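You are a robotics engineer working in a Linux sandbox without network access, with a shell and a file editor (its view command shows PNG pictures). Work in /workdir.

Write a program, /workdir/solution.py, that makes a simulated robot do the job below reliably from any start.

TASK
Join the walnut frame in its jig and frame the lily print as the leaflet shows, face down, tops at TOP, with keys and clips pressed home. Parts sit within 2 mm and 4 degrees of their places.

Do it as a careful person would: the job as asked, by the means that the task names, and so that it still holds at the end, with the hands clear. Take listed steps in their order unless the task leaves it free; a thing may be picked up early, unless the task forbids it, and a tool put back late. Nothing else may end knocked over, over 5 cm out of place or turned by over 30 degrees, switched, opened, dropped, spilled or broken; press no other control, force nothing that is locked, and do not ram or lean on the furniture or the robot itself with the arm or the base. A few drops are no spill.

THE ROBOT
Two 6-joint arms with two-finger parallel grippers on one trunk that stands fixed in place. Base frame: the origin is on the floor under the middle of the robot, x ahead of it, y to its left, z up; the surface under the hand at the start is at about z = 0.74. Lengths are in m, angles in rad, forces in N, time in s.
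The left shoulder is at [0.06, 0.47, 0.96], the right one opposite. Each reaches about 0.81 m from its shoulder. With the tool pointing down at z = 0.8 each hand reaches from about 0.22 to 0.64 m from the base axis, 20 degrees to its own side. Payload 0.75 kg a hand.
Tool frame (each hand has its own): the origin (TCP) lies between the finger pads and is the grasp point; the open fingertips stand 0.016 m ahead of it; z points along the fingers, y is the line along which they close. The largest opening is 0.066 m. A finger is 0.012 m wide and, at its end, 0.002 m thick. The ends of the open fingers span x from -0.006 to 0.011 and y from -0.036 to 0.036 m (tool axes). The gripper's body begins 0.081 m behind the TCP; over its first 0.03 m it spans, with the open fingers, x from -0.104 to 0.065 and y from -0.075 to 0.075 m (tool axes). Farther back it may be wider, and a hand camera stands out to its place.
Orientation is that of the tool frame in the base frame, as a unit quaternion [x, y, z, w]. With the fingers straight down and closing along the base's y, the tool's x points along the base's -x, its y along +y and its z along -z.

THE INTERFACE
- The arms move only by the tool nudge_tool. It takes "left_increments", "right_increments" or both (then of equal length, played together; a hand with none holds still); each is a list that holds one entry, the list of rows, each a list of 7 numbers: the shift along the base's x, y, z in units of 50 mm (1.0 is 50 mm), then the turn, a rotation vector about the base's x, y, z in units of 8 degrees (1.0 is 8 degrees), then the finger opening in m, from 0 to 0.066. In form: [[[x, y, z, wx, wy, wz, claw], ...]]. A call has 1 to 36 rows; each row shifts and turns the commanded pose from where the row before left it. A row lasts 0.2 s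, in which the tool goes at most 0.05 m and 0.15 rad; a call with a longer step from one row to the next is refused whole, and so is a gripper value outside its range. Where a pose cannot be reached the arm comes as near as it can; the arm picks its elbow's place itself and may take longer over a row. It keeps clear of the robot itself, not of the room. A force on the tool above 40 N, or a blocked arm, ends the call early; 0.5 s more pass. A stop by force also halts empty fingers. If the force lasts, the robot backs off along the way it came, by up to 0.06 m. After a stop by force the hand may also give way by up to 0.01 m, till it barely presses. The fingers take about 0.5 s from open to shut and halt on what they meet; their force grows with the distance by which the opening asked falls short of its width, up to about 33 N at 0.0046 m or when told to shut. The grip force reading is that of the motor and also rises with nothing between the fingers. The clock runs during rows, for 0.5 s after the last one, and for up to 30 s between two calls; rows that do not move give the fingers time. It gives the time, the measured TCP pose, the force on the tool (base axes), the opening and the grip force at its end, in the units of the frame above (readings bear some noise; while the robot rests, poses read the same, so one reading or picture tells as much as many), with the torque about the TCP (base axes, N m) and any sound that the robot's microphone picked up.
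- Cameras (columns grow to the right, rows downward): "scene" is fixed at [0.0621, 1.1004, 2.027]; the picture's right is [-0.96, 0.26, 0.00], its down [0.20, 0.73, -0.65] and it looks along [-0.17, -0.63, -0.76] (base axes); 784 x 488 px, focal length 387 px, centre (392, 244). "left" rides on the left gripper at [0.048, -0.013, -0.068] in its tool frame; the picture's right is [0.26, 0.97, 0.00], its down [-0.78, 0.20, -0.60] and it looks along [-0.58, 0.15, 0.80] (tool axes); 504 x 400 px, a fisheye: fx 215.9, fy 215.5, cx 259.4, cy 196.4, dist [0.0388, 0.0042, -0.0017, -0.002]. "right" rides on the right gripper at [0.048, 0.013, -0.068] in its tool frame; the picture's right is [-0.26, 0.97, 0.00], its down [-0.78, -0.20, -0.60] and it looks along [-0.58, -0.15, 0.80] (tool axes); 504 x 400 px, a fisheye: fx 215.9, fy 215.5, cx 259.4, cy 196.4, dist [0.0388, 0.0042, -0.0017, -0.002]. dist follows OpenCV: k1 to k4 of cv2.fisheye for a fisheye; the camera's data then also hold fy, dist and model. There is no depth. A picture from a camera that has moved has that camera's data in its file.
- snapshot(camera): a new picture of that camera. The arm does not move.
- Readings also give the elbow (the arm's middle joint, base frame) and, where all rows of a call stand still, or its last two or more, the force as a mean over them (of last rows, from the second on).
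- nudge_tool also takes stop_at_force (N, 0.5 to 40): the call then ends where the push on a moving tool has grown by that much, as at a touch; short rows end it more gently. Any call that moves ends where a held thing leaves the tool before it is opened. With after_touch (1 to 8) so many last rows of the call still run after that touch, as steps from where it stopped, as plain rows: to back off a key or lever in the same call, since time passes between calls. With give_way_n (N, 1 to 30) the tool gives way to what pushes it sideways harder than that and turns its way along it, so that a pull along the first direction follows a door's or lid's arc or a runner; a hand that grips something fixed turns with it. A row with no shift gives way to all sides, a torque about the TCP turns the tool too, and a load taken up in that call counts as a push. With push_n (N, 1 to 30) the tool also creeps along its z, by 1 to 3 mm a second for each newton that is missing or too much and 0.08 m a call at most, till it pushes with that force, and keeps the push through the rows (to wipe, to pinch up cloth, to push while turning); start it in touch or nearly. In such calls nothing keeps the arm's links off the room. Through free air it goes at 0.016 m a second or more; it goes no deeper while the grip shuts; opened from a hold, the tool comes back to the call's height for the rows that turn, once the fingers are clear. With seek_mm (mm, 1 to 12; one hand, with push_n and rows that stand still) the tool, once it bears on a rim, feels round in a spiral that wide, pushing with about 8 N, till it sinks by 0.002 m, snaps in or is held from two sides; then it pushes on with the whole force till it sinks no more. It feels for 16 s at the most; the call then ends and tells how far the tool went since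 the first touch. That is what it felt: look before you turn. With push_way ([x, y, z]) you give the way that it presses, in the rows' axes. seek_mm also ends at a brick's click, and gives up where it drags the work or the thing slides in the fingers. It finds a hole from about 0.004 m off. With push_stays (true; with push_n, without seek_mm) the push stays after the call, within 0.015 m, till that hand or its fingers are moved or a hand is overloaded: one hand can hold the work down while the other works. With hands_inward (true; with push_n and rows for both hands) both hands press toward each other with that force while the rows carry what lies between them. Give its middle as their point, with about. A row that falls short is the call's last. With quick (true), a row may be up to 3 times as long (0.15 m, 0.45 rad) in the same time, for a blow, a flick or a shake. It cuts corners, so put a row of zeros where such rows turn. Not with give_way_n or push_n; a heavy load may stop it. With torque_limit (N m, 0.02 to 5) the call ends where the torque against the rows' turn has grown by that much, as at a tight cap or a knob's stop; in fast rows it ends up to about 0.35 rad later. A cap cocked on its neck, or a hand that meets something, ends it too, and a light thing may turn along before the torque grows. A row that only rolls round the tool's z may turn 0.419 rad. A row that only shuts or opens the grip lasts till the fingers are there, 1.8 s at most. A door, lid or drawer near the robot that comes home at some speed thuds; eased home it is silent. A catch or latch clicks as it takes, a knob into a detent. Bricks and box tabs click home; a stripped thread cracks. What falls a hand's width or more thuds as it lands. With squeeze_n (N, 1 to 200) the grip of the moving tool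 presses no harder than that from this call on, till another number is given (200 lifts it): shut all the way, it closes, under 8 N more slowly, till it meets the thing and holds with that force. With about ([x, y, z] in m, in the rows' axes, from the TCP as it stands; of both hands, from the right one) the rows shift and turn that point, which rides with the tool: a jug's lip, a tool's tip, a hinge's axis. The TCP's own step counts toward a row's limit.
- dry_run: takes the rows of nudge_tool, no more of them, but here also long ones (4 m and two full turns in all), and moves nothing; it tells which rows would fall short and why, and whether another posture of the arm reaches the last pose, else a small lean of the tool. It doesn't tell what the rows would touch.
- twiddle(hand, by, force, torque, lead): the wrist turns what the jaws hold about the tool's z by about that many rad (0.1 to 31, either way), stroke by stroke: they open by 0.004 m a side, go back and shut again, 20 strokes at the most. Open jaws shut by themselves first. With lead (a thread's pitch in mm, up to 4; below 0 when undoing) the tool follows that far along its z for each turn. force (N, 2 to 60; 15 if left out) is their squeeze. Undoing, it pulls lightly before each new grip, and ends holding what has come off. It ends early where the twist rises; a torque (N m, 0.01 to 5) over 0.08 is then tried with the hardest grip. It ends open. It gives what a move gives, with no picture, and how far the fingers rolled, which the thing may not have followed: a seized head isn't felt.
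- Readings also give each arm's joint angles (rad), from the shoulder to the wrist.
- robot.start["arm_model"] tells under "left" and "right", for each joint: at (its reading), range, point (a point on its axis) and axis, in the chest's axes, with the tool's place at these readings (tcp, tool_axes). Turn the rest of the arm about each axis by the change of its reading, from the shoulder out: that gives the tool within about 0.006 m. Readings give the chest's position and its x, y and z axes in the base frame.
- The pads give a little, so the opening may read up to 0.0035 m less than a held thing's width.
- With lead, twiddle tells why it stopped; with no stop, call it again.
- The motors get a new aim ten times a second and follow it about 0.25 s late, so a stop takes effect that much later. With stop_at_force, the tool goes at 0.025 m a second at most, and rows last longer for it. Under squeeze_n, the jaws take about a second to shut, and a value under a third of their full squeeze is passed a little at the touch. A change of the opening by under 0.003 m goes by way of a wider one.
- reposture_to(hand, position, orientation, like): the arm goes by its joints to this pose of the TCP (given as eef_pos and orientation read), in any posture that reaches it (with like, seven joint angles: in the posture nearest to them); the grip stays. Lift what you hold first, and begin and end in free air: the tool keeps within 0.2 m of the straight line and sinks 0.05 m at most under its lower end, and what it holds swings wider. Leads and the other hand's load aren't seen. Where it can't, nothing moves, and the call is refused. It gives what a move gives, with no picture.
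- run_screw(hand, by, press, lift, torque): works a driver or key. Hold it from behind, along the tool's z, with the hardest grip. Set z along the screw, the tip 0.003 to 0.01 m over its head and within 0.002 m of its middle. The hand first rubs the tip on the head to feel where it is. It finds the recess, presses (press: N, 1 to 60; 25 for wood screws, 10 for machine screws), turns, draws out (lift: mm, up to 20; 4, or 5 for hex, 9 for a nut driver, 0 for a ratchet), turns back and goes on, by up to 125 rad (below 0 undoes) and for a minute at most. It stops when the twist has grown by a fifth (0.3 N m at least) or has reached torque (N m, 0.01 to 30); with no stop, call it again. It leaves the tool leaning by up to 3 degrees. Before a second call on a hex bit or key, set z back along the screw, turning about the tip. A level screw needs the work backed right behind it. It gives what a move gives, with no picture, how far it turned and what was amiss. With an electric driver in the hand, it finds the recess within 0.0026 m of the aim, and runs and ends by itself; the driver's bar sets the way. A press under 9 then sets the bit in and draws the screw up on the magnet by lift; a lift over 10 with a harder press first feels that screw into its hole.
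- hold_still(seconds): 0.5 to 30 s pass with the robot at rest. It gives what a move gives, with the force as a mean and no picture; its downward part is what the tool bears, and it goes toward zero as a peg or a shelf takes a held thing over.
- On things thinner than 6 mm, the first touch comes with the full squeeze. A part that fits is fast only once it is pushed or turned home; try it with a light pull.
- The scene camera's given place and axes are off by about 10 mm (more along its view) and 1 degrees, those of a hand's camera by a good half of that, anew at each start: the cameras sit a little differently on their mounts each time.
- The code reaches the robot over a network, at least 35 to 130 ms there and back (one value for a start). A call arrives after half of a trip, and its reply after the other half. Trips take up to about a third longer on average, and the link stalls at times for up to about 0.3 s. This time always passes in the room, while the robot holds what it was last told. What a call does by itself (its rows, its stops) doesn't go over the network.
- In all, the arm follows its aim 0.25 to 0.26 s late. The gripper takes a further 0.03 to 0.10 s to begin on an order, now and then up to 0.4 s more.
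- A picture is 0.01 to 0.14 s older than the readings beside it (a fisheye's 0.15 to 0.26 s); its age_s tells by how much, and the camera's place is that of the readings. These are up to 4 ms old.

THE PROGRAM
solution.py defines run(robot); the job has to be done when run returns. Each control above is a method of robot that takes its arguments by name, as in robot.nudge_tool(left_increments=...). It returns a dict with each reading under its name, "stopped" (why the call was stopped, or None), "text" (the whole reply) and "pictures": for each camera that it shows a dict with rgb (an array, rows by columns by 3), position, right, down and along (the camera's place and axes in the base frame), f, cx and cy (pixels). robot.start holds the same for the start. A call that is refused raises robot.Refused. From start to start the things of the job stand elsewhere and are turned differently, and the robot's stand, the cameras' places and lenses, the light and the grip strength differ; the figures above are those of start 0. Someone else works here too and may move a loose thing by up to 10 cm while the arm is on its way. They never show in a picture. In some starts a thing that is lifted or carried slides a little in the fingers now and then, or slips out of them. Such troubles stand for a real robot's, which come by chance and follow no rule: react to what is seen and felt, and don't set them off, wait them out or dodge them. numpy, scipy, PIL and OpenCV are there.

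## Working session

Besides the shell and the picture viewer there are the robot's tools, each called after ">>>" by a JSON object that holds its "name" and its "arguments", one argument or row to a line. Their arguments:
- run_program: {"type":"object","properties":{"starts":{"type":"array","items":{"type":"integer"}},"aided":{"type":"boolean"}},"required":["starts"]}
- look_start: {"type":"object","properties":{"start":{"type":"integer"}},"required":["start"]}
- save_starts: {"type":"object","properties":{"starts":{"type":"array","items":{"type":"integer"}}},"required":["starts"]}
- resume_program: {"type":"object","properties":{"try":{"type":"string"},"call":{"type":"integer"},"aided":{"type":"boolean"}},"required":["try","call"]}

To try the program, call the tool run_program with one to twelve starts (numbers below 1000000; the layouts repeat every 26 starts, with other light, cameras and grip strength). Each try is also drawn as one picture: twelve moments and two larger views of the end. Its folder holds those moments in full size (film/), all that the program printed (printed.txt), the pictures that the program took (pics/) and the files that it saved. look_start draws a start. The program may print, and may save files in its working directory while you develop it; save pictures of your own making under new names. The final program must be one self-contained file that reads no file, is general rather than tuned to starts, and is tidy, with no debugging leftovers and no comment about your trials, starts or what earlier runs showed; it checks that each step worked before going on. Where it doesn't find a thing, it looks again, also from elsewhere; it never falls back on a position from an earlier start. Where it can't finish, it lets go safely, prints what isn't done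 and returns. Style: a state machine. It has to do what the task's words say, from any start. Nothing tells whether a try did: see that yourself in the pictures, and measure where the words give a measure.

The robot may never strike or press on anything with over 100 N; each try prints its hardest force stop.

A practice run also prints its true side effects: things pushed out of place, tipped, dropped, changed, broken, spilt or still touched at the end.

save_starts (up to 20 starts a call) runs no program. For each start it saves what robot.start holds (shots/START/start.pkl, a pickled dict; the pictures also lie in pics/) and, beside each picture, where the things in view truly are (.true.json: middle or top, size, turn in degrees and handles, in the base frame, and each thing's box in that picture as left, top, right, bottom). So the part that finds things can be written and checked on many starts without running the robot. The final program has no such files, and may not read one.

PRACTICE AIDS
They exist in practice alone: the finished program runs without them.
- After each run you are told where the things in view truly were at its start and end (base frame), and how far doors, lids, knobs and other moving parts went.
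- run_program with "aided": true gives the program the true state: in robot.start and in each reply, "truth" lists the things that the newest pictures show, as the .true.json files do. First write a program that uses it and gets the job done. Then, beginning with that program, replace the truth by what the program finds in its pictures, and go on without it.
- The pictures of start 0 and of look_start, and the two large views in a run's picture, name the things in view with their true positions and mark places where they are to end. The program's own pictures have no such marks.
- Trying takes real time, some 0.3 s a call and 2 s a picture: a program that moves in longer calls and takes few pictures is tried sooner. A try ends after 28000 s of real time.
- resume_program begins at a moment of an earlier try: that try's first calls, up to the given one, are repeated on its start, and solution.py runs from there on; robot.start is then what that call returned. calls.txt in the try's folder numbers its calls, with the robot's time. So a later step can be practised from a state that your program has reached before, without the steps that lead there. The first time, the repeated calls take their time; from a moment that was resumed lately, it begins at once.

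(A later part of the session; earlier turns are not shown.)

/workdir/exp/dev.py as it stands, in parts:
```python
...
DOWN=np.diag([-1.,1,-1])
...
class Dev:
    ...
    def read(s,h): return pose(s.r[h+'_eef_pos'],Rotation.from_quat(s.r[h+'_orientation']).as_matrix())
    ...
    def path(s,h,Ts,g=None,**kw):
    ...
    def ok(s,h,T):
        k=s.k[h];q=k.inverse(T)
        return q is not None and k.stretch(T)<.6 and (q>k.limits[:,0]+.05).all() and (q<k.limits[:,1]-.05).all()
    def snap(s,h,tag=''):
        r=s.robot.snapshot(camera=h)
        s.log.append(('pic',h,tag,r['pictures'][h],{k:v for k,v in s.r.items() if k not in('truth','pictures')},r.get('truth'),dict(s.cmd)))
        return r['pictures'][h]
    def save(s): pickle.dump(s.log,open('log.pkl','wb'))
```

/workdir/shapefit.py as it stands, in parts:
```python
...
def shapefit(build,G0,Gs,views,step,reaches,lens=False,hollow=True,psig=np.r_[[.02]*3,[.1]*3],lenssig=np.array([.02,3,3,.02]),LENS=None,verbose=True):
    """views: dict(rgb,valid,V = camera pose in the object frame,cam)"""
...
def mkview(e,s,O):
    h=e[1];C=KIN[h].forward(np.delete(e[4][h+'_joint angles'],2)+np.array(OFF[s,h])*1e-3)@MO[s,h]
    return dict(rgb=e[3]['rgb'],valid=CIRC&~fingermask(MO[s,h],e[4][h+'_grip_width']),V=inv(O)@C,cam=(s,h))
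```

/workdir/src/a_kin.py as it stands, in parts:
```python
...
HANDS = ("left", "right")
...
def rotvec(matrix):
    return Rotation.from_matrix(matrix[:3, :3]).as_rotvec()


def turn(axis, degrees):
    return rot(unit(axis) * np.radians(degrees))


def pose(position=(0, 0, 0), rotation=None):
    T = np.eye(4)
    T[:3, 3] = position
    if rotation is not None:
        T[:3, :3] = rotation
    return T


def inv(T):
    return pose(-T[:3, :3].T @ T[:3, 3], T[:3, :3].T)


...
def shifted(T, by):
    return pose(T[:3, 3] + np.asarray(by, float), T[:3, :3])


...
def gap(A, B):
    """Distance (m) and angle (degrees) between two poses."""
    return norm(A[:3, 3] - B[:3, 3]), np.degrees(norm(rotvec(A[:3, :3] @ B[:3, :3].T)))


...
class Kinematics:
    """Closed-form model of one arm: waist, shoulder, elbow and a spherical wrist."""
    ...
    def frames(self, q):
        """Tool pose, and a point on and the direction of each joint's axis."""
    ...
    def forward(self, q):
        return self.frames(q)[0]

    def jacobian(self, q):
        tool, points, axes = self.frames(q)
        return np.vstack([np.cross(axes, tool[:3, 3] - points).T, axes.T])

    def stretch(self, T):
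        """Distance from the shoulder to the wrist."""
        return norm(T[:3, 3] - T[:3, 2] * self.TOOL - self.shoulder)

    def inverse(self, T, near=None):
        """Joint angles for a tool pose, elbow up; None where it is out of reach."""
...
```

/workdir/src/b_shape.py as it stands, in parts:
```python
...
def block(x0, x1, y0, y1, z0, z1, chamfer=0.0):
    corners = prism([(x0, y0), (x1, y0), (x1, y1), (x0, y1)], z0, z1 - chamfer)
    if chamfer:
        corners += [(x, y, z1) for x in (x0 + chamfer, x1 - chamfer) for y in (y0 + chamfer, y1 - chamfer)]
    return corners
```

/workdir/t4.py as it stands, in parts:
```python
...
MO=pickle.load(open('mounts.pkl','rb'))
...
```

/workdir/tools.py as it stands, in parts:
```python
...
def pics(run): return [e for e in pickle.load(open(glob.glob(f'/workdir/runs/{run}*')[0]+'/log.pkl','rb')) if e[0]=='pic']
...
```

View /workdir/v/lay.png

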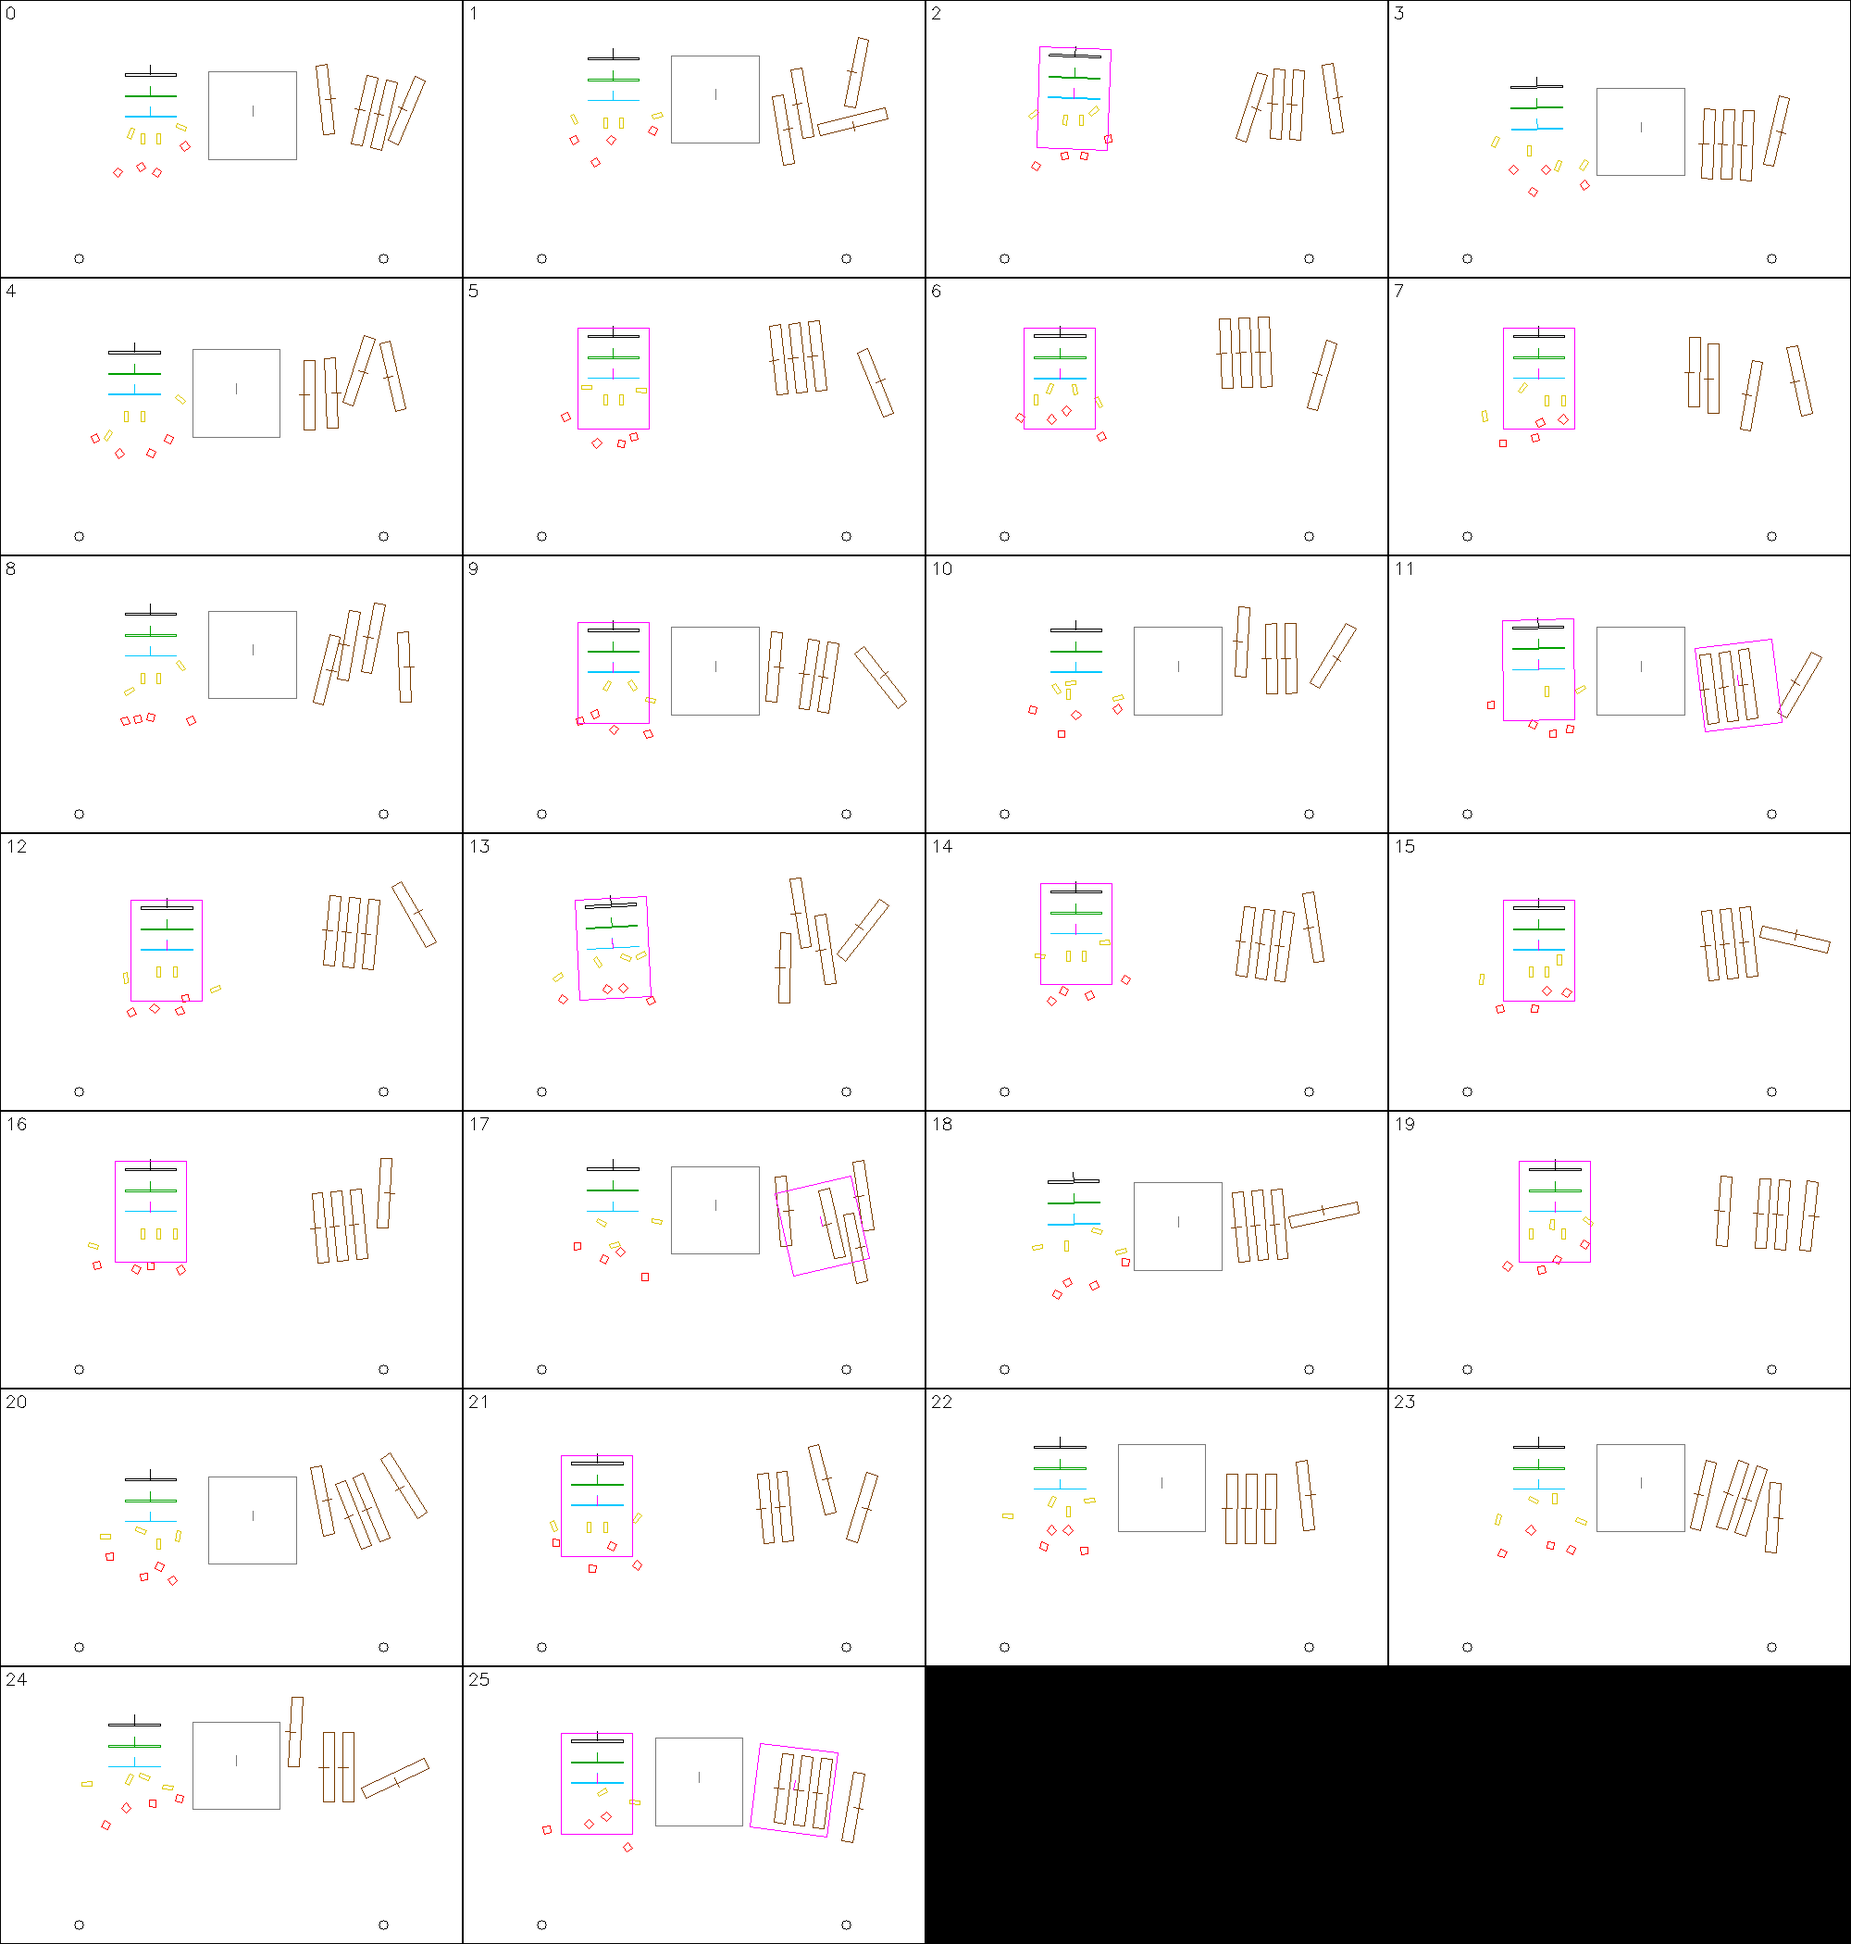

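```bash
cd /workdir && cat > exp/e4.py <<'E'
def run(robot):
    d=Dev(robot);rng=np.random.default_rng(1);out=[]
    qc={}
    for h in HANDS:
        s=1 if h=='left' else -1
        T=pose([.36,.3*s,1.03],DOWN);t=d.r['time']
        d.r=robot.reposture_to(hand=h,position=list(T[:3,3]),orientation=list(Rotation.from_matrix(T[:3,:3]).as_quat()))
        d.cmd[h]=T;qc[h]=d.k[h].inverse(T)
        print(h,'repost',round(d.r['time']-t,1),(d.q(h)-qc[h])*1e3,d.r['text'].split('right_elbow')[1][:300])
    def play(Q):
        kw={}
        for h in HANDS:
            rows=[];A=d.cmd[h]
            for q in Q[h]:
                B=d.k[h].forward(q)
                rows.append([float(v) for v in list((B[:3,3]-A[:3,3])/.05)+list(np.degrees(rotvec(B[:3,:3]@A[:3,:3].T))/8)+[.066]]);A=B
            d.cmd[h]=A;kw[h+'_increments']=[rows]
        t=d.r['time'];d.r=robot.nudge_tool(**kw)
        for h in HANDS:
            out.append((h,np.array(Q[h]),d.q(h),d.r['time'],d.r[h+'_contact_force'],d.r[h+'_ft_torque']));qc[h]=Q[h][-1]
        if 'reach' in d.r['text'] or d.r['stopped']: print(d.r['text'].split('right_elbow')[1][:300])
    def to(goal,v=1,wait=1):
        n=1
        for h in HANDS:
            Ts=[d.k[h].forward(qc[h]+(goal[h]-qc[h])*i/10) for i in range(11)]
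            g=np.array([gap(a,b) for a,b in zip(Ts,Ts[1:])]).max(0)*10
            n=max(n,int(max(g[0]/.04,g[1]/7.5)/v)+1)
        n=min(n,34)
        play({h:[qc[h]+(goal[h]-qc[h])*min(1,(i+1)/n) for i in range(n+wait)] for h in HANDS})
    for i in range(14):
        goal={}
        for h in HANDS:
            s=1 if h=='left' else -1
            while 1:
                T=pose([rng.uniform(.3,.6),s*rng.uniform(.2,.45),rng.uniform(.99,1.05) if s>0 else rng.uniform(.87,1)],turn(Z,rng.uniform(-60,60))@turn(Y,rng.uniform(-45,10))@DOWN@turn(Z,rng.uniform(-50,50)))
                if d.ok(h,T) and d.k[h].stretch(T)<.595: break
            goal[h]=d.k[h].inverse(T)
        to(goal)
        for j in range(3):
            to({h:goal[h]+rng.choice([-1,1],6)*np.array([5,22,11,9,9,6])*1e-3*rng.uniform(1,1.5,6) for h in HANDS},v=.5)
    # timing: a step, then straight back to the middle after k rows
    for k in (0,1,2,3,5):
        for sg in (1,-1):
            step=np.array([15,32,22,20,20,17])*1e-3*sg;db=np.array([2,16,7,5,4.5,2])*1e-3*sg
            play({h:[goal[h]+step]*(k+1)+[goal[h]+step-db] for h in HANDS})
            print(k,(d.q('right')-goal['right']-step)*1e3)
    pickle.dump(out,open('fr.pkl','wb'))
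E
cat src/a_kin.py exp/dev.py exp/e4.py > solution.py
```

```text
(no output)
```

>>> {"name": "run_program", "arguments": {
  "starts": [3,5],
  "aided": true
}}

```text
start 3: the program ran to its end; ended at 111 s after 68 calls; force stops 0; side effects: none; picture: runs/007_start3/film.png
truly, at the start (base frame, m): mitred rail middle [0.413, -0.275, 0.763], turned -2.0 degrees; mitred rail middle [0.411, -0.334, 0.763], turned -2.0 degrees; mitred rail middle [0.408, -0.394, 0.763], turned -2.0 degrees; mitred rail middle [0.452, -0.484, 0.763], turned 167.0 degrees; acrylic pane middle [0.459, 0.254, 0.831], turned -89.0 degrees; lily pond print middle [0.523, 0.255, 0.831], turned -89.0 degrees; hardboard back middle [0.589, 0.256, 0.831], turned -89.0 degrees; dovetail key middle [0.332, 0.327, 0.759], turned -44.0 degrees; retaining clip middle [0.419, 0.383, 0.745], turned 67.0 degrees; dovetail key middle [0.265, 0.267, 0.748], turned 143.0 degrees; retaining clip middle [0.391, 0.278, 0.761], turned -89.0 degrees; dovetail key middle [0.333, 0.227, 0.759], turned -44.0 degrees; retaining clip middle [0.345, 0.19, 0.758], turned 69.0 degrees; dovetail key middle [0.286, 0.108, 0.748], turned -139.0 degrees; retaining clip middle [0.347, 0.11, 0.747], turned -126.0 degrees; squaring jig middle [0.45, -0.066, 0.755], turned -90.0 degrees
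truly, at the end (base frame, m): mitred rail middle [0.413, -0.275, 0.763], turned -2.0 degrees; mitred rail middle [0.411, -0.334, 0.763], turned -2.0 degrees; mitred rail middle [0.408, -0.394, 0.763], turned -2.0 degrees; mitred rail middle [0.452, -0.484, 0.763], turned 167.0 degrees; acrylic pane middle [0.459, 0.254, 0.831], turned -89.0 degrees; lily pond print middle [0.523, 0.255, 0.831], turned -89.0 degrees; hardboard back middle [0.589, 0.256, 0.831], turned -89.0 degrees; dovetail key middle [0.332, 0.327, 0.759], turned -44.0 degrees; retaining clip middle [0.419, 0.383, 0.745], turned 67.0 degrees; dovetail key middle [0.265, 0.267, 0.748], turned 143.0 degrees; retaining clip middle [0.391, 0.278, 0.761], turned -89.0 degrees; dovetail key middle [0.333, 0.227, 0.759], turned -44.0 degrees; retaining clip middle [0.345, 0.19, 0.758], turned 69.0 degrees; dovetail key middle [0.286, 0.108, 0.748], turned -139.0 degrees; retaining clip middle [0.347, 0.11, 0.747], turned -126.0 degrees; moulding board middle [0.41, -0.364, 0.745], turned -92.0 degrees
left repost 1.4 [ 1.451  22.0501  0.6681  2.      1.6891  4.451 ] : [0.1418, -0.3657, 1.2338]
chest position: [0.0001, 0.0, 0.9601]
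chest axes: [[1.0, 0.0, 0.0], [0.0, 1.0, 0.0], [0.0, 0.0, 1.0]]
right repost 1.2 [ 2.451  20.0501  1.6681 -2.      0.6891  1.451 ] : [0.1098, -0.4443, 1.2608]
chest position: [0.0001, 0.0, 0.9601]
chest axes: [[1.0, 0.0, 0.0], [0.0, 1.0, 0.0], [0.0, 0.0, 1.0]]
0 [ -7.9452   2.42    -6.722   -2.6522 -12.787   -6.3726]
0 [ 4.0548 26.42   15.278   5.3478 11.213   0.6274]
1 [-2.9452  6.42   -6.722  -4.6522 -3.787   2.6274]
1 [ 4.0548 17.42   15.278   7.3478  1.213   1.6274]
2 [-0.9452  1.42    2.278  -4.6522 -3.787  -0.3726]
2 [11.0548 24.42   10.278  -1.6522 -2.787  15.6274]
3 [ 2.0548 -0.58    2.278  -2.6522 -5.787   2.6274]
3 [-0.9452 19.42   13.278   2.3478 -2.787  -3.3726]
5 [ 0.0548  2.42    4.278  -8.6522 -7.787   6.6274]
5 [ 1.0548 14.42   22.278   5.3478 -0.787   1.6274]

start 5: the program ran to its end; ended at 113 s after 68 calls; force stops 0; side effects: none; picture: runs/007_start5/film.png
truly, at the start (base frame, m): mitred rail middle [0.603, -0.262, 0.763], turned 6.0 degrees; mitred rail middle [0.609, -0.321, 0.763], turned 6.0 degrees; mitred rail middle [0.616, -0.381, 0.763], turned 6.0 degrees; mitred rail middle [0.532, -0.561, 0.752], turned -158.0 degrees; acrylic pane middle [0.547, 0.249, 0.831], turned -90.0 degrees; lily pond print middle [0.61, 0.249, 0.831], turned -90.0 degrees; hardboard back middle [0.676, 0.249, 0.831], turned -90.0 degrees; dovetail key middle [0.427, 0.396, 0.748], turned 18.0 degrees; retaining clip middle [0.518, 0.332, 0.756], turned 2.0 degrees; dovetail key middle [0.346, 0.3, 0.748], turned 134.0 degrees; retaining clip middle [0.479, 0.274, 0.761], turned -90.0 degrees; dovetail key middle [0.344, 0.224, 0.748], turned 169.0 degrees; retaining clip middle [0.479, 0.224, 0.761], turned -90.0 degrees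; dovetail key middle [0.366, 0.186, 0.748], turned 111.0 degrees; retaining clip middle [0.509, 0.163, 0.758], turned 179.0 degrees; sheet board middle [0.545, 0.249, 0.756], turned -90.0 degrees
truly, at the end (base frame, m): mitred rail middle [0.603, -0.262, 0.763], turned 6.0 degrees; mitred rail middle [0.609, -0.321, 0.763], turned 6.0 degrees; mitred rail middle [0.616, -0.381, 0.763], turned 6.0 degrees; mitred rail middle [0.532, -0.561, 0.752], turned -158.0 degrees; acrylic pane middle [0.547, 0.249, 0.831], turned -90.0 degrees; lily pond print middle [0.61, 0.249, 0.831], turned -90.0 degrees; hardboard back middle [0.676, 0.249, 0.831], turned -90.0 degrees; dovetail key middle [0.427, 0.396, 0.748], turned 18.0 degrees; dovetail key middle [0.346, 0.3, 0.748], turned 134.0 degrees; retaining clip middle [0.479, 0.274, 0.761], turned -90.0 degrees; dovetail key middle [0.344, 0.224, 0.748], turned 169.0 degrees; retaining clip middle [0.479, 0.224, 0.761], turned -90.0 degrees; dovetail key middle [0.366, 0.186, 0.748], turned 111.0 degrees; retaining clip middle [0.509, 0.163, 0.758], turned 179.0 degrees; sheet board middle [0.545, 0.249, 0.756], turned -90.0 degrees; moulding board middle [0.613, -0.351, 0.745], turned -84.0 degrees
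left repost 1.2 [ 2.451  22.0501  0.6681 -2.     -5.3109  1.451 ] : [0.1183, -0.3971, 1.2534]
chest position: [0.0001, -0.0, 0.96]
chest axes: [[1.0, 0.0, 0.0], [0.0, 1.0, 0.0], [0.0, 0.0, 1.0]]
right repost 1.2 [ 2.451  24.0501 -1.3319  0.      7.6891  4.451 ] : [0.1068, -0.4419, 1.2607]
chest position: [0.0001, -0.0, 0.96]
chest axes: [[1.0, 0.0, 0.0], [0.0, 1.0, 0.0], [0.0, 0.0, 1.0]]
0 [ -0.9452  -0.58    -4.722   -6.6522 -10.787    2.6274]
0 [ 4.0548 24.42   22.278   3.3478 -0.787   7.6274]
1 [ 0.0548 -0.58    2.278  -6.6522 -9.787   7.6274]
1 [ 8.0548 21.42   13.278   7.3478  2.213   8.6274]
2 [ 6.0548 -7.58    2.278  -1.6522  3.213   4.6274]
2 [ 6.0548 16.42   11.278   3.3478  8.213   7.6274]
3 [ 2.0548 -4.58    6.278  -4.6522 -0.787   4.6274]
3 [ 1.0548 14.42   17.278   9.3478  6.213  -1.3726]
5 [-0.9452 -2.58    0.278  -2.6522 -0.787  -0.3726]
5 [ 8.0548 19.42   10.278   2.3478  6.213   5.6274]
```

```bash
cd /workdir && cat > t12.py <<'E'
from tools import *
ST=pickle.load(open('/workdir/shots/4/start.pkl','rb'));KIN={h:Kinematics(h,ST) for h in HANDS}
np.set_printoptions(precision=1,suppress=True,linewidth=200)
o=[e for e in pickle.load(open('runs/007_start3/fr.pkl','rb')) if e[0]=='right']
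prev=None
for e in o[:16]+o[-10:]:
    if prev is not None:
        k=KIN['right'];J=k.jacobian(e[2]);T,P,A=k.frames(e[2]);Jw=np.vstack([np.cross(A,P[3]-P).T,A.T])
        print(np.round((e[1][-1]-prev[1][-1])*1e3).astype(int),(e[2]-e[1][-1])*1e3,round(e[3]-prev[3],1),len(e[1]),np.round(-Jw.T@np.r_[e[4],e[5]]*100).astype(int))
    prev=e
E
python3 t12.py
```

```text
[ -7 -30 -14 -10 -10   9] [ 0.2 35.8 13.6  3.3  2.4 -5.9] 1.2 3 [   4 -338 -147  -11  -26    0]
[ 1  5 -2 22 21 -1] [-0.7 30.7  8.3 -2.3  1.3 -0.3] 1.0 2 [ -15 -167 -121    4   29    4]
[ 12  47  30   1 -24 -15] [-3.9  4.8  4.1 -2.2  0.4  0.8] 1.2 3 [ 18 138  84 -12 -25  -7]
[   3   39 -133  -88   56  690] [-5.3  8.7 13.5  7.4 -4.3 -7.2] 1.9 7 [ 16 173 -97 -10  30   2]
[ -7 -24 -13  -9  10  -7] [ 1.5 32.7 14.6  2.4 -2.4  0.1] 1.0 2 [  -5 -280  -54  -10  -11   -6]
[-1 -1 26 18  0 -1] [ 2.2 30.4  6.   1.  -7.4  0.1] 1.2 3 [  35 -236   88   10   26   -1]
[ 13   0 -25 -20   0   1] [-3.5 30.  21.   1.8 -4.7  0.6] 1.1 3 [   8 -316 -149  -11  -15    2]
[   44  -365  1015  -452 -1065 -1806] [-2.5 27.8  1.9 -3.4  4.4 10.1] 4.6 20 [  70 -262  108  -11  -32  -11]
[  5  26  12 -13  11   9] [-3.9 -0.5  9.7 -1.6 -6.4  1.1] 1.0 2 [-7 72 21  6 28  3]
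[  0 -54  -1  24   3 -16] [-1.4 24.3 10.8 -9.6 -3.  10.9] 1.2 3 [  31 -235   65    4   25    4]
[-12  58 -22   0  -3  14] [ 5.4  4.4 17.1  1.6 -0.3  2.6] 1.1 3 [ -24  108 -127    4  -23    3]
[-226  242 -802  567  972 -100] [ 2.5  5.5 20.6 -3.8 -9.1  2.8] 2.4 9 [ -12  158 -109    6   26    0]
[ -5  28  12 -12 -10   6] [ 0.9  3.9  7.8  6.4 -1.9 -5.6] 1.0 2 [-46 164  88  -8 -28  -2]
[ 11  -2 -23  24  20 -13] [ -3.8   7.5  22.1  -0.5 -10.3  -2.4] 0.9 2 [ 32 100 -98   8  30  -2]
[-11 -53  -2 -25 -21   1] [ 7.  37.1 10.1 -1.8  3.3  1.8] 1.2 3 [ -17 -307 -124   -6  -27   -1]
[ 259 -744 1280 -171 -564 1608] [-5.9 18.4  0.3  2.3 -8.3 -4.4] 70.2 2 [ -21 -128   70   11   -5    9]
[-26 -32 -30 -30 -31 -30] [ 2.1 10.4  8.3  0.3  6.7 -1.4] 1.0 2 [ -14  -57 -110    4  -22    3]
[26 32 30 30 31 30] [-0.9 22.4  0.3  0.3  0.7  4.6] 1.2 3 [ 43 -66 -53 -10  13  -5]
[-26 -32 -30 -30 -31 -30] [ 2.1  1.4  8.3  2.3 -3.3 -0.4] 1.1 3 [-17  60 -27   7 -10   3]
[26 32 30 30 31 30] [ 1.1 17.4  9.3  0.3  0.7  1.6] 1.4 4 [   9  -60 -118   -8   -7   -5]
[-26 -32 -30 -30 -31 -30] [ 9.1  8.4  3.3 -6.7 -7.3 13.6] 1.4 4 [  0 -18 102   5   6   4]
[26 32 30 30 31 30] [ 4.1 15.4  9.3  2.3 -1.3  4.6] 1.6 5 [ -13 -167  -35    8  -19    6]
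[-26 -32 -30 -30 -31 -30] [-2.9  3.4  6.3 -2.7 -7.3 -5.4] 1.5 5 [ 17  34  64   0 -27   0]
[26 32 30 30 31 30] [ 2.1 18.4 11.3 -3.7 -3.3  8.6] 2.0 7 [  -5 -120  -54    0   18   -1]
[-26 -32 -30 -30 -31 -30] [-0.9 -1.6 15.3  0.3 -5.3 -0.4] 2.0 7 [  4  76 -51  12  -8  10]
```

```bash
cd /workdir && cat > t12.py <<'E'
from tools import *
ST=pickle.load(open('/workdir/shots/4/start.pkl','rb'));KIN={h:Kinematics(h,ST) for h in HANDS}
np.set_printoptions(precision=1,suppress=True,linewidth=200)
def grav(k,q):
    T,P,A=k.frames(q);t=np.zeros(6)
    for m,p,n in((.79,P[1]+.66*(P[2]-P[1]),2),(.73,P[2]+.62*(P[3]-P[2]),3),(.75,P[3]+.1*T[:3,2],5)):
        t[:n]+=(A[:n]*np.cross(p-P[:n],[0,0,-9.81*m])).sum(1)
    return t
for s in(3,5):
  for h in HANDS:
    k=KIN[h];o=[e for e in pickle.load(open(f'runs/007_start{s}/fr.pkl','rb')) if e[0]==h][:56]
    qc=np.array([e[1][-1] for e in o]);q=np.array([e[2] for e in o]);dq=np.diff(qc,axis=0);E=(q-qc)[1:]*1e3
    G=np.array([grav(k,e[2]) for e in o])[1:]
    tau=[]
    for e in o[1:]:
        T,P,A=k.frames(e[2]);tau.append(-np.vstack([np.cross(A,P[3]-P).T,A.T]).T@np.r_[e[4],e[5]])
    tau=np.array(tau);R=np.full(E.shape,np.nan)
    for j in range(6):
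        m=np.abs(dq[:,j])>[8,40,20,16,16,10][j]*1e-3
        A=np.c_[np.ones(m.sum()),np.sign(dq[m,j])]
        if j in(1,2,3,4): A=np.c_[A,G[m,j]-G[m,j].mean()]
        if j in(1,2): A=np.c_[A,(G[m,j]-G[m,j].mean())*np.sign(dq[m,j])]
        c=np.linalg.lstsq(A,E[m,j],rcond=None)[0];c2=np.linalg.lstsq(A,tau[m,j],rcond=None)[0];R[m,j]=E[m,j]-A@c
        print(s,h,j,m.sum(),c,round(np.std(E[m,j]-A@c),1),'G',round(G[m,j].mean(),1),'tau',c2*10,round(np.std(tau[m,j]-A@c2),2),round(np.corrcoef(E[m,j]-A@c,tau[m,j]-A@c2)[0,1],2))
print(R[:24].T)
L=pics('004')
print(np.std([(KIN[e[1]].forward(np.delete(e[4][e[1]+'_joint angles'],2))[:3,3]-e[4][e[1]+'_eef_pos'])*1e3 for e in L],0))
E
python3 t12.py
```

```text
3 left 0 30 [-0.9 -2.7] 2.3 G 0.0 tau [-0.   1.6] 0.21 0.23
3 left 1 24 [ 16.2 -11.2   2.4  -2. ] 2.6 G 5.5 tau [-5.6 18.6 -0.3  2.6] 0.22 -0.19
3 left 2 26 [ 7.8 -8.6 -2.5  5.1] 5.0 G 3.6 tau [-1.5 12.3 -0.9  1. ] 0.28 -0.13
3 left 3 27 [ 1.9 -2.3 16.4] 2.5 G 0.2 tau [-0.1  0.8 -0.6] 0.04 -0.01
3 left 4 23 [ 0.8 -2.1  6.7] 2.9 G 0.1 tau [-0.1  2.1 -0.6] 0.08 -0.32
3 left 5 27 [-2.1 -3.6] 3.6 G 0.0 tau [-0.   0.1] 0.03 -0.42
3 right 0 25 [ 0.5 -3.1] 2.1 G 0.0 tau [-0.1  1.2] 0.21 -0.19
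3 right 1 24 [ 18.3 -11.6   2.1  -2.1] 2.9 G 5.7 tau [-6.3 18.2 -0.8  2.8] 0.19 -0.16
3 right 2 29 [ 7.6 -6.8 -1.8  0.2] 4.6 G 3.4 tau [-1.3 10.7 -1.7 -1.2] 0.2 0.1
3 right 3 29 [ 0.1 -2.5  7.2] 3.0 G 0.1 tau [ 0.   0.8 -1.3] 0.03 0.15
3 right 4 30 [-0.4 -2.3 -2.8] 4.0 G 0.1 tau [ 0.1  2.3 -1.4] 0.12 -0.07
3 right 5 29 [-0.1 -3.7] 3.8 G 0.0 tau [-0.1  0.1] 0.05 0.3
5 left 0 30 [-0.7 -1.4] 2.3 G 0.0 tau [0.2 0.9] 0.2 0.36
5 left 1 24 [ 16.3 -11.8   3.5  -2. ] 2.7 G 5.5 tau [-5.8 17.4  0.1  2.5] 0.24 -0.51
5 left 2 26 [ 6.5 -6.7 -5.2  7. ] 3.7 G 3.6 tau [-1.1 12.3 -1.9  0.6] 0.23 0.18
5 left 3 27 [ 2.8 -1.9 11.2] 2.3 G 0.2 tau [-0.2  0.9 -0.6] 0.03 -0.21
5 left 4 23 [ 0.8 -1.5 18.6] 3.3 G 0.1 tau [-0.   2.7 -0.9] 0.03 0.07
5 left 5 27 [-1.7 -2.7] 2.5 G 0.0 tau [-0.   0.1] 0.04 -0.41
5 right 0 25 [ 0.3 -2.3] 2.0 G 0.0 tau [0.6 0.9] 0.28 -0.28
5 right 1 24 [ 17.6 -12.1   2.4  -2. ] 2.7 G 5.7 tau [-6.2 18.8 -1.2  2.6] 0.21 0.07
5 right 2 29 [ 8.  -5.8  0.7  5. ] 4.0 G 3.4 tau [-1.4 10.3 -1.1 -4.2] 0.23 0.15
5 right 3 29 [ 0.8 -2.9  4.4] 2.8 G 0.1 tau [-0.2  1.  -0.4] 0.04 -0.05
5 right 4 30 [-2.  -3.1  4.7] 2.9 G 0.1 tau [-0.1  2.6 -0.2] 0.12 0.01
5 right 5 29 [ 0.7 -2.2] 4.2 G 0.0 tau [-0.   0.1] 0.05 0.02
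[[  nan   nan  -3.9   nan   nan   nan   1.4  -0.5   nan   nan   2.8  -5.1   nan  -0.9   0.4   0.7   nan   nan  -0.2   1.2   nan   nan   1.2  -0.5]
 [  nan   nan  -7.5   nan   nan   nan   nan  -2.4   nan  -2.4   0.9  -2.7   nan   nan  -0.7  -0.2   nan   nan   nan   1.8   nan  -1.4  -1.5  -2.9]
 [  nan   nan  10.4   4.3   nan   0.   -4.1   1.7   nan   nan  -2.3   6.3   nan   1.7   nan   0.1   nan  -0.9   0.4   4.5   nan   nan   nan   3.1]
 [  nan   0.1   nan  -0.3   nan   2.2  -1.9  -2.2   nan   1.3   nan   3.6   nan   1.   -1.2   1.2   nan   nan   nan  -5.5   nan   nan   nan   4.2]
 [  nan  -6.3  -3.4   1.2   nan   nan   nan   1.5   nan   nan   nan  -1.7   nan   0.2   0.4   1.3   nan  -3.2  -2.4  -5.6   nan   nan   1.5  -1.1]
 [  nan   nan  -4.1  -1.7   nan   nan   nan   0.1   nan  -0.    7.1 -10.1   nan  -2.3   nan  -3.4   nan   nan  -1.3  10.9   nan  -5.    1.5  -0.9]]
[0.3 0.2 0.3]
```

```bash
cd /workdir && cat > exp/e5.py <<'E'
def run(robot):
    d=Dev(robot);h='right';k=d.k[h];out=[]
    def rep(h,T):
        d.r=robot.reposture_to(hand=h,position=list(T[:3,3]),orientation=list(Rotation.from_matrix(T[:3,:3]).as_quat()));d.cmd[h]=T
    rep('left',pose([.3,.35,1.03],DOWN))
    T=pose([.44,-.08,.87],DOWN);rep(h,T);q0=k.inverse(T)
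    def rec(tag):
        out.append((tag,k.inverse(d.cmd[h])-q0,d.q(h)-q0,d.r['time'],d.r[h+'_contact_force'],d.r[h+'_ft_torque'],d.read(h),d.cmd[h]));d.snap(h,tag)
    rec('0')
    for i in range(5): d.path(h,[T]*2);rec('zero')
    for i in range(6): d.path(h,[shifted(T,[0,0,.0001*(i%2==0)])]*2);rec('tiny')
    for i in range(16): d.path(h,[k.forward(q0+(i+1)*np.array([1,0,0,1,1,1])*1e-3)]*2);rec('1mrad')
    for i in range(6):
        d.path(h,[k.forward(q0-.04)]*3+[k.forward(q0-.02)]+[T]*3);rec('same')
    for i in range(6):
        d.path(h,[k.forward(q0-.04)]*3+[k.forward(q0-a) for a in(.02,.012,.008,.005,.003,.002,.001)]+[T]*2);rec('slow')
    for i in range(5):
        d.path(h,[k.forward(q0-.04)]*2);rep(h,T);rec('rep')
    pickle.dump(out,open('fr.pkl','wb'));d.save()
E
cat src/a_kin.py exp/dev.py exp/e5.py > solution.py
cat > t13.py <<'E'
from shapefit import *
import sys
np.set_printoptions(precision=1,suppress=True,linewidth=200)
def build(G):
    a,zb,p,zp,fi,fo,fe,zt,ch,c2,c3=G
    S=[block(-a,a,-a,a,0,zb,c2),block(-p,p,-p,p,zb,zp,c3)]
    for k in range(4):
        R=turn(Z,90*k)
        S+=[np.array(block(fi,fo,-fo,-fe,zb,zt,ch))@R.T,np.array(block(fi,fo,fe,fi,zb,zt,ch))@R.T]
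    return S
GJ=[135,16.42,71.03,23.74,109.27,120.26,45.85,30,.95,.69,.57]
if __name__=='__main__':
  r=sys.argv[1];L=pics(r);O=pose([.45,-.066,.74]);V=[mkview(e,3,O) for e in L]
  for v in V: v['keep']=lambda P:P[:,2]>.001
  shapefit(build,GJ,[.001]*11,V,5,[6,4,3,2,1.5],hollow=False,verbose=False)
  o=pickle.load(open(glob.glob(f'runs/{r}*')[0]+'/fr.pkl','rb'));T0=V[0]['V']@inv(MO[3,'right'])
  for e,v in zip(o,V):
    T=v['V']@inv(MO[3,'right'])
    print(e[0],np.round((e[2]-e[1])*1e3).astype(int),np.round(e[4]).astype(int),'rd',(e[6]-o[0][6])[:3,3]*1e3,'vis',(T-T0)[:3,3]*1e3)
E
```

```text
(no output)
```

>>> {"name": "run_program", "arguments": {
  "starts": [3],
  "aided": true
}}

```text
start 3: the program crashed; ended at 31 s after 58 calls; force stops 0; side effects: none; picture: runs/008_start3/film.png
truly, at the start (base frame, m): mitred rail middle [0.413, -0.275, 0.763], turned -2.0 degrees; mitred rail middle [0.411, -0.334, 0.763], turned -2.0 degrees; mitred rail middle [0.408, -0.394, 0.763], turned -2.0 degrees; mitred rail middle [0.452, -0.484, 0.763], turned 167.0 degrees; acrylic pane middle [0.459, 0.254, 0.831], turned -89.0 degrees; lily pond print middle [0.523, 0.255, 0.831], turned -89.0 degrees; hardboard back middle [0.589, 0.256, 0.831], turned -89.0 degrees; dovetail key middle [0.332, 0.327, 0.759], turned -44.0 degrees; retaining clip middle [0.419, 0.383, 0.745], turned 67.0 degrees; dovetail key middle [0.265, 0.267, 0.748], turned 143.0 degrees; retaining clip middle [0.391, 0.278, 0.761], turned -89.0 degrees; dovetail key middle [0.333, 0.227, 0.759], turned -44.0 degrees; retaining clip middle [0.345, 0.19, 0.758], turned 69.0 degrees; dovetail key middle [0.286, 0.108, 0.748], turned -139.0 degrees; retaining clip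 middle [0.347, 0.11, 0.747], turned -126.0 degrees; squaring jig middle [0.45, -0.066, 0.755], turned -90.0 degrees
truly, at the end (base frame, m): mitred rail middle [0.413, -0.275, 0.763], turned -2.0 degrees; mitred rail middle [0.411, -0.334, 0.763], turned -2.0 degrees; mitred rail middle [0.408, -0.394, 0.763], turned -2.0 degrees; mitred rail middle [0.452, -0.484, 0.763], turned 167.0 degrees; acrylic pane middle [0.459, 0.254, 0.831], turned -89.0 degrees; lily pond print middle [0.523, 0.255, 0.831], turned -89.0 degrees; hardboard back middle [0.589, 0.256, 0.831], turned -89.0 degrees; dovetail key middle [0.332, 0.327, 0.759], turned -44.0 degrees; retaining clip middle [0.419, 0.383, 0.745], turned 67.0 degrees; dovetail key middle [0.265, 0.267, 0.748], turned 143.0 degrees; retaining clip middle [0.391, 0.278, 0.761], turned -89.0 degrees; dovetail key middle [0.333, 0.227, 0.759], turned -44.0 degrees; retaining clip middle [0.345, 0.19, 0.758], turned 69.0 degrees; dovetail key middle [0.286, 0.108, 0.748], turned -139.0 degrees; retaining clip middle [0.347, 0.11, 0.747], turned -126.0 degrees; squaring jig middle [0.45, -0.066, 0.755], turned -90.0 degrees
Traceback (most recent call last):
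  File "solution.py", line 188, in run
    d.path(h,[k.forward(q0-.04)]*3+[k.forward(q0-.02)]+[T]*3);rec('same')
    ~~~~~~^^^^^^^^^^^^^^^^^^^^^^^^^^^^^^^^^^^^^^^^^^^^^^^^^^^
  File "solution.py", line 155, in path
    s.r=s.robot.nudge_tool(**{h+'_increments':[rows[i:i+36]]},**kw)
        ~~~~~~~~~~~~~~~~~~^^^^^^^^^^^^^^^^^^^^^^^^^^^^^^^^^^^^^^^^^
Refused: row 1 steps farther than a row can; nothing moved
```

```bash
cd /workdir && python3 t13.py 008
```

```text
Traceback (most recent call last):
  File "/workdir/t13.py", line 13, in <module>
    r=sys.argv[1];L=pics(r);O=pose([.45,-.066,.74]);V=[mkview(e,3,O) for e in L]
                    ~~~~^^^
  File "/workdir/tools.py", line 16, in pics
    def pics(run): return [e for e in pickle.load(open(glob.glob(f'/workdir/runs/{run}*')[0]+'/log.pkl','rb')) if e[0]=='pic']
                                                  ~~~~^^^^^^^^^^^^^^^^^^^^^^^^^^^^^^^^^^^^^^^^^^^^^^^^^^^^^^^
FileNotFoundError: [Errno 2] No such file or directory: '/workdir/runs/008_start3/log.pkl'
```

```bash
cd /workdir && sed -i 's/\[k.forward(q0-.04)\]\*3/[T]+[k.forward(q0-.04)]*2/; s/\[k.forward(q0-.04)\]\*2);rep/[T]+[k.forward(q0-.04)]*2);rep/' exp/e5.py && cat src/a_kin.py exp/dev.py exp/e5.py > solution.py
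```

```text
(no output)
```

>>> {"name": "run_program", "arguments": {
  "starts": [3],
  "aided": true
}}

```text
start 3: the program crashed; ended at 31 s after 58 calls; force stops 0; side effects: none; picture: runs/009_start3/film.png
truly, at the start (base frame, m): mitred rail middle [0.413, -0.275, 0.763], turned -2.0 degrees; mitred rail middle [0.411, -0.334, 0.763], turned -2.0 degrees; mitred rail middle [0.408, -0.394, 0.763], turned -2.0 degrees; mitred rail middle [0.452, -0.484, 0.763], turned 167.0 degrees; acrylic pane middle [0.459, 0.254, 0.831], turned -89.0 degrees; lily pond print middle [0.523, 0.255, 0.831], turned -89.0 degrees; hardboard back middle [0.589, 0.256, 0.831], turned -89.0 degrees; dovetail key middle [0.332, 0.327, 0.759], turned -44.0 degrees; retaining clip middle [0.419, 0.383, 0.745], turned 67.0 degrees; dovetail key middle [0.265, 0.267, 0.748], turned 143.0 degrees; retaining clip middle [0.391, 0.278, 0.761], turned -89.0 degrees; dovetail key middle [0.333, 0.227, 0.759], turned -44.0 degrees; retaining clip middle [0.345, 0.19, 0.758], turned 69.0 degrees; dovetail key middle [0.286, 0.108, 0.748], turned -139.0 degrees; retaining clip middle [0.347, 0.11, 0.747], turned -126.0 degrees; squaring jig middle [0.45, -0.066, 0.755], turned -90.0 degrees
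truly, at the end (base frame, m): mitred rail middle [0.413, -0.275, 0.763], turned -2.0 degrees; mitred rail middle [0.411, -0.334, 0.763], turned -2.0 degrees; mitred rail middle [0.408, -0.394, 0.763], turned -2.0 degrees; mitred rail middle [0.452, -0.484, 0.763], turned 167.0 degrees; acrylic pane middle [0.459, 0.254, 0.831], turned -89.0 degrees; lily pond print middle [0.523, 0.255, 0.831], turned -89.0 degrees; hardboard back middle [0.589, 0.256, 0.831], turned -89.0 degrees; dovetail key middle [0.332, 0.327, 0.759], turned -44.0 degrees; retaining clip middle [0.419, 0.383, 0.745], turned 67.0 degrees; dovetail key middle [0.265, 0.267, 0.748], turned 143.0 degrees; retaining clip middle [0.391, 0.278, 0.761], turned -89.0 degrees; dovetail key middle [0.333, 0.227, 0.759], turned -44.0 degrees; retaining clip middle [0.345, 0.19, 0.758], turned 69.0 degrees; dovetail key middle [0.286, 0.108, 0.748], turned -139.0 degrees; retaining clip middle [0.347, 0.11, 0.747], turned -126.0 degrees; squaring jig middle [0.45, -0.066, 0.755], turned -90.0 degrees
Traceback (most recent call last):
  File "solution.py", line 188, in run
    d.path(h,[T]+[k.forward(q0-.04)]*2+[k.forward(q0-.02)]+[T]*3);rec('same')
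    ~~~~~~^^^^^^^^^^^^^^^^^^^^^^^^^^^^^^^^^^^^^^^^^^^^^^^^^^^^^^^
  File "solution.py", line 155, in path
    s.r=s.robot.nudge_tool(**{h+'_increments':[rows[i:i+36]]},**kw)
        ~~~~~~~~~~~~~~~~~~^^^^^^^^^^^^^^^^^^^^^^^^^^^^^^^^^^^^^^^^^
Refused: row 2 steps farther than a row can; nothing moved
```

```bash
cd /workdir && python3 t13.py 009
```

```text
Traceback (most recent call last):
  File "/workdir/t13.py", line 13, in <module>
    r=sys.argv[1];L=pics(r);O=pose([.45,-.066,.74]);V=[mkview(e,3,O) for e in L]
                    ~~~~^^^
  File "/workdir/tools.py", line 16, in pics
    def pics(run): return [e for e in pickle.load(open(glob.glob(f'/workdir/runs/{run}*')[0]+'/log.pkl','rb')) if e[0]=='pic']
                                                  ~~~~^^^^^^^^^^^^^^^^^^^^^^^^^^^^^^^^^^^^^^^^^^^^^^^^^^^^^^^
FileNotFoundError: [Errno 2] No such file or directory: '/workdir/runs/009_start3/log.pkl'
```

```bash
cd /workdir && sed -i 's/\[T\]+\[k.forward(q0-.04)\]/[T,k.forward(q0-.02)]+[k.forward(q0-.04)]/' exp/e5.py && cat src/a_kin.py exp/dev.py exp/e5.py > solution.py
```

```text
(no output)
```

>>> {"name": "run_program", "arguments": {
  "starts": [3],
  "aided": true
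}}

```text
start 3: the program ran to its end; ended at 75 s after 96 calls; force stops 0; side effects: none; picture: runs/010_start3/film.png
truly, at the start (base frame, m): mitred rail middle [0.413, -0.275, 0.763], turned -2.0 degrees; mitred rail middle [0.411, -0.334, 0.763], turned -2.0 degrees; mitred rail middle [0.408, -0.394, 0.763], turned -2.0 degrees; mitred rail middle [0.452, -0.484, 0.763], turned 167.0 degrees; acrylic pane middle [0.459, 0.254, 0.831], turned -89.0 degrees; lily pond print middle [0.523, 0.255, 0.831], turned -89.0 degrees; hardboard back middle [0.589, 0.256, 0.831], turned -89.0 degrees; dovetail key middle [0.332, 0.327, 0.759], turned -44.0 degrees; retaining clip middle [0.419, 0.383, 0.745], turned 67.0 degrees; dovetail key middle [0.265, 0.267, 0.748], turned 143.0 degrees; retaining clip middle [0.391, 0.278, 0.761], turned -89.0 degrees; dovetail key middle [0.333, 0.227, 0.759], turned -44.0 degrees; retaining clip middle [0.345, 0.19, 0.758], turned 69.0 degrees; dovetail key middle [0.286, 0.108, 0.748], turned -139.0 degrees; retaining clip middle [0.347, 0.11, 0.747], turned -126.0 degrees; squaring jig middle [0.45, -0.066, 0.755], turned -90.0 degrees
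truly, at the end (base frame, m): mitred rail middle [0.413, -0.275, 0.763], turned -2.0 degrees; mitred rail middle [0.411, -0.334, 0.763], turned -2.0 degrees; mitred rail middle [0.408, -0.394, 0.763], turned -2.0 degrees; mitred rail middle [0.452, -0.484, 0.763], turned 167.0 degrees; acrylic pane middle [0.459, 0.254, 0.831], turned -89.0 degrees; lily pond print middle [0.523, 0.255, 0.831], turned -89.0 degrees; hardboard back middle [0.589, 0.256, 0.831], turned -89.0 degrees; dovetail key middle [0.332, 0.327, 0.759], turned -44.0 degrees; retaining clip middle [0.419, 0.383, 0.745], turned 67.0 degrees; dovetail key middle [0.265, 0.267, 0.748], turned 143.0 degrees; retaining clip middle [0.391, 0.278, 0.761], turned -89.0 degrees; dovetail key middle [0.333, 0.227, 0.759], turned -44.0 degrees; retaining clip middle [0.345, 0.19, 0.758], turned 69.0 degrees; dovetail key middle [0.286, 0.108, 0.748], turned -139.0 degrees; retaining clip middle [0.347, 0.11, 0.747], turned -126.0 degrees; squaring jig middle [0.45, -0.066, 0.755], turned -90.0 degrees
```

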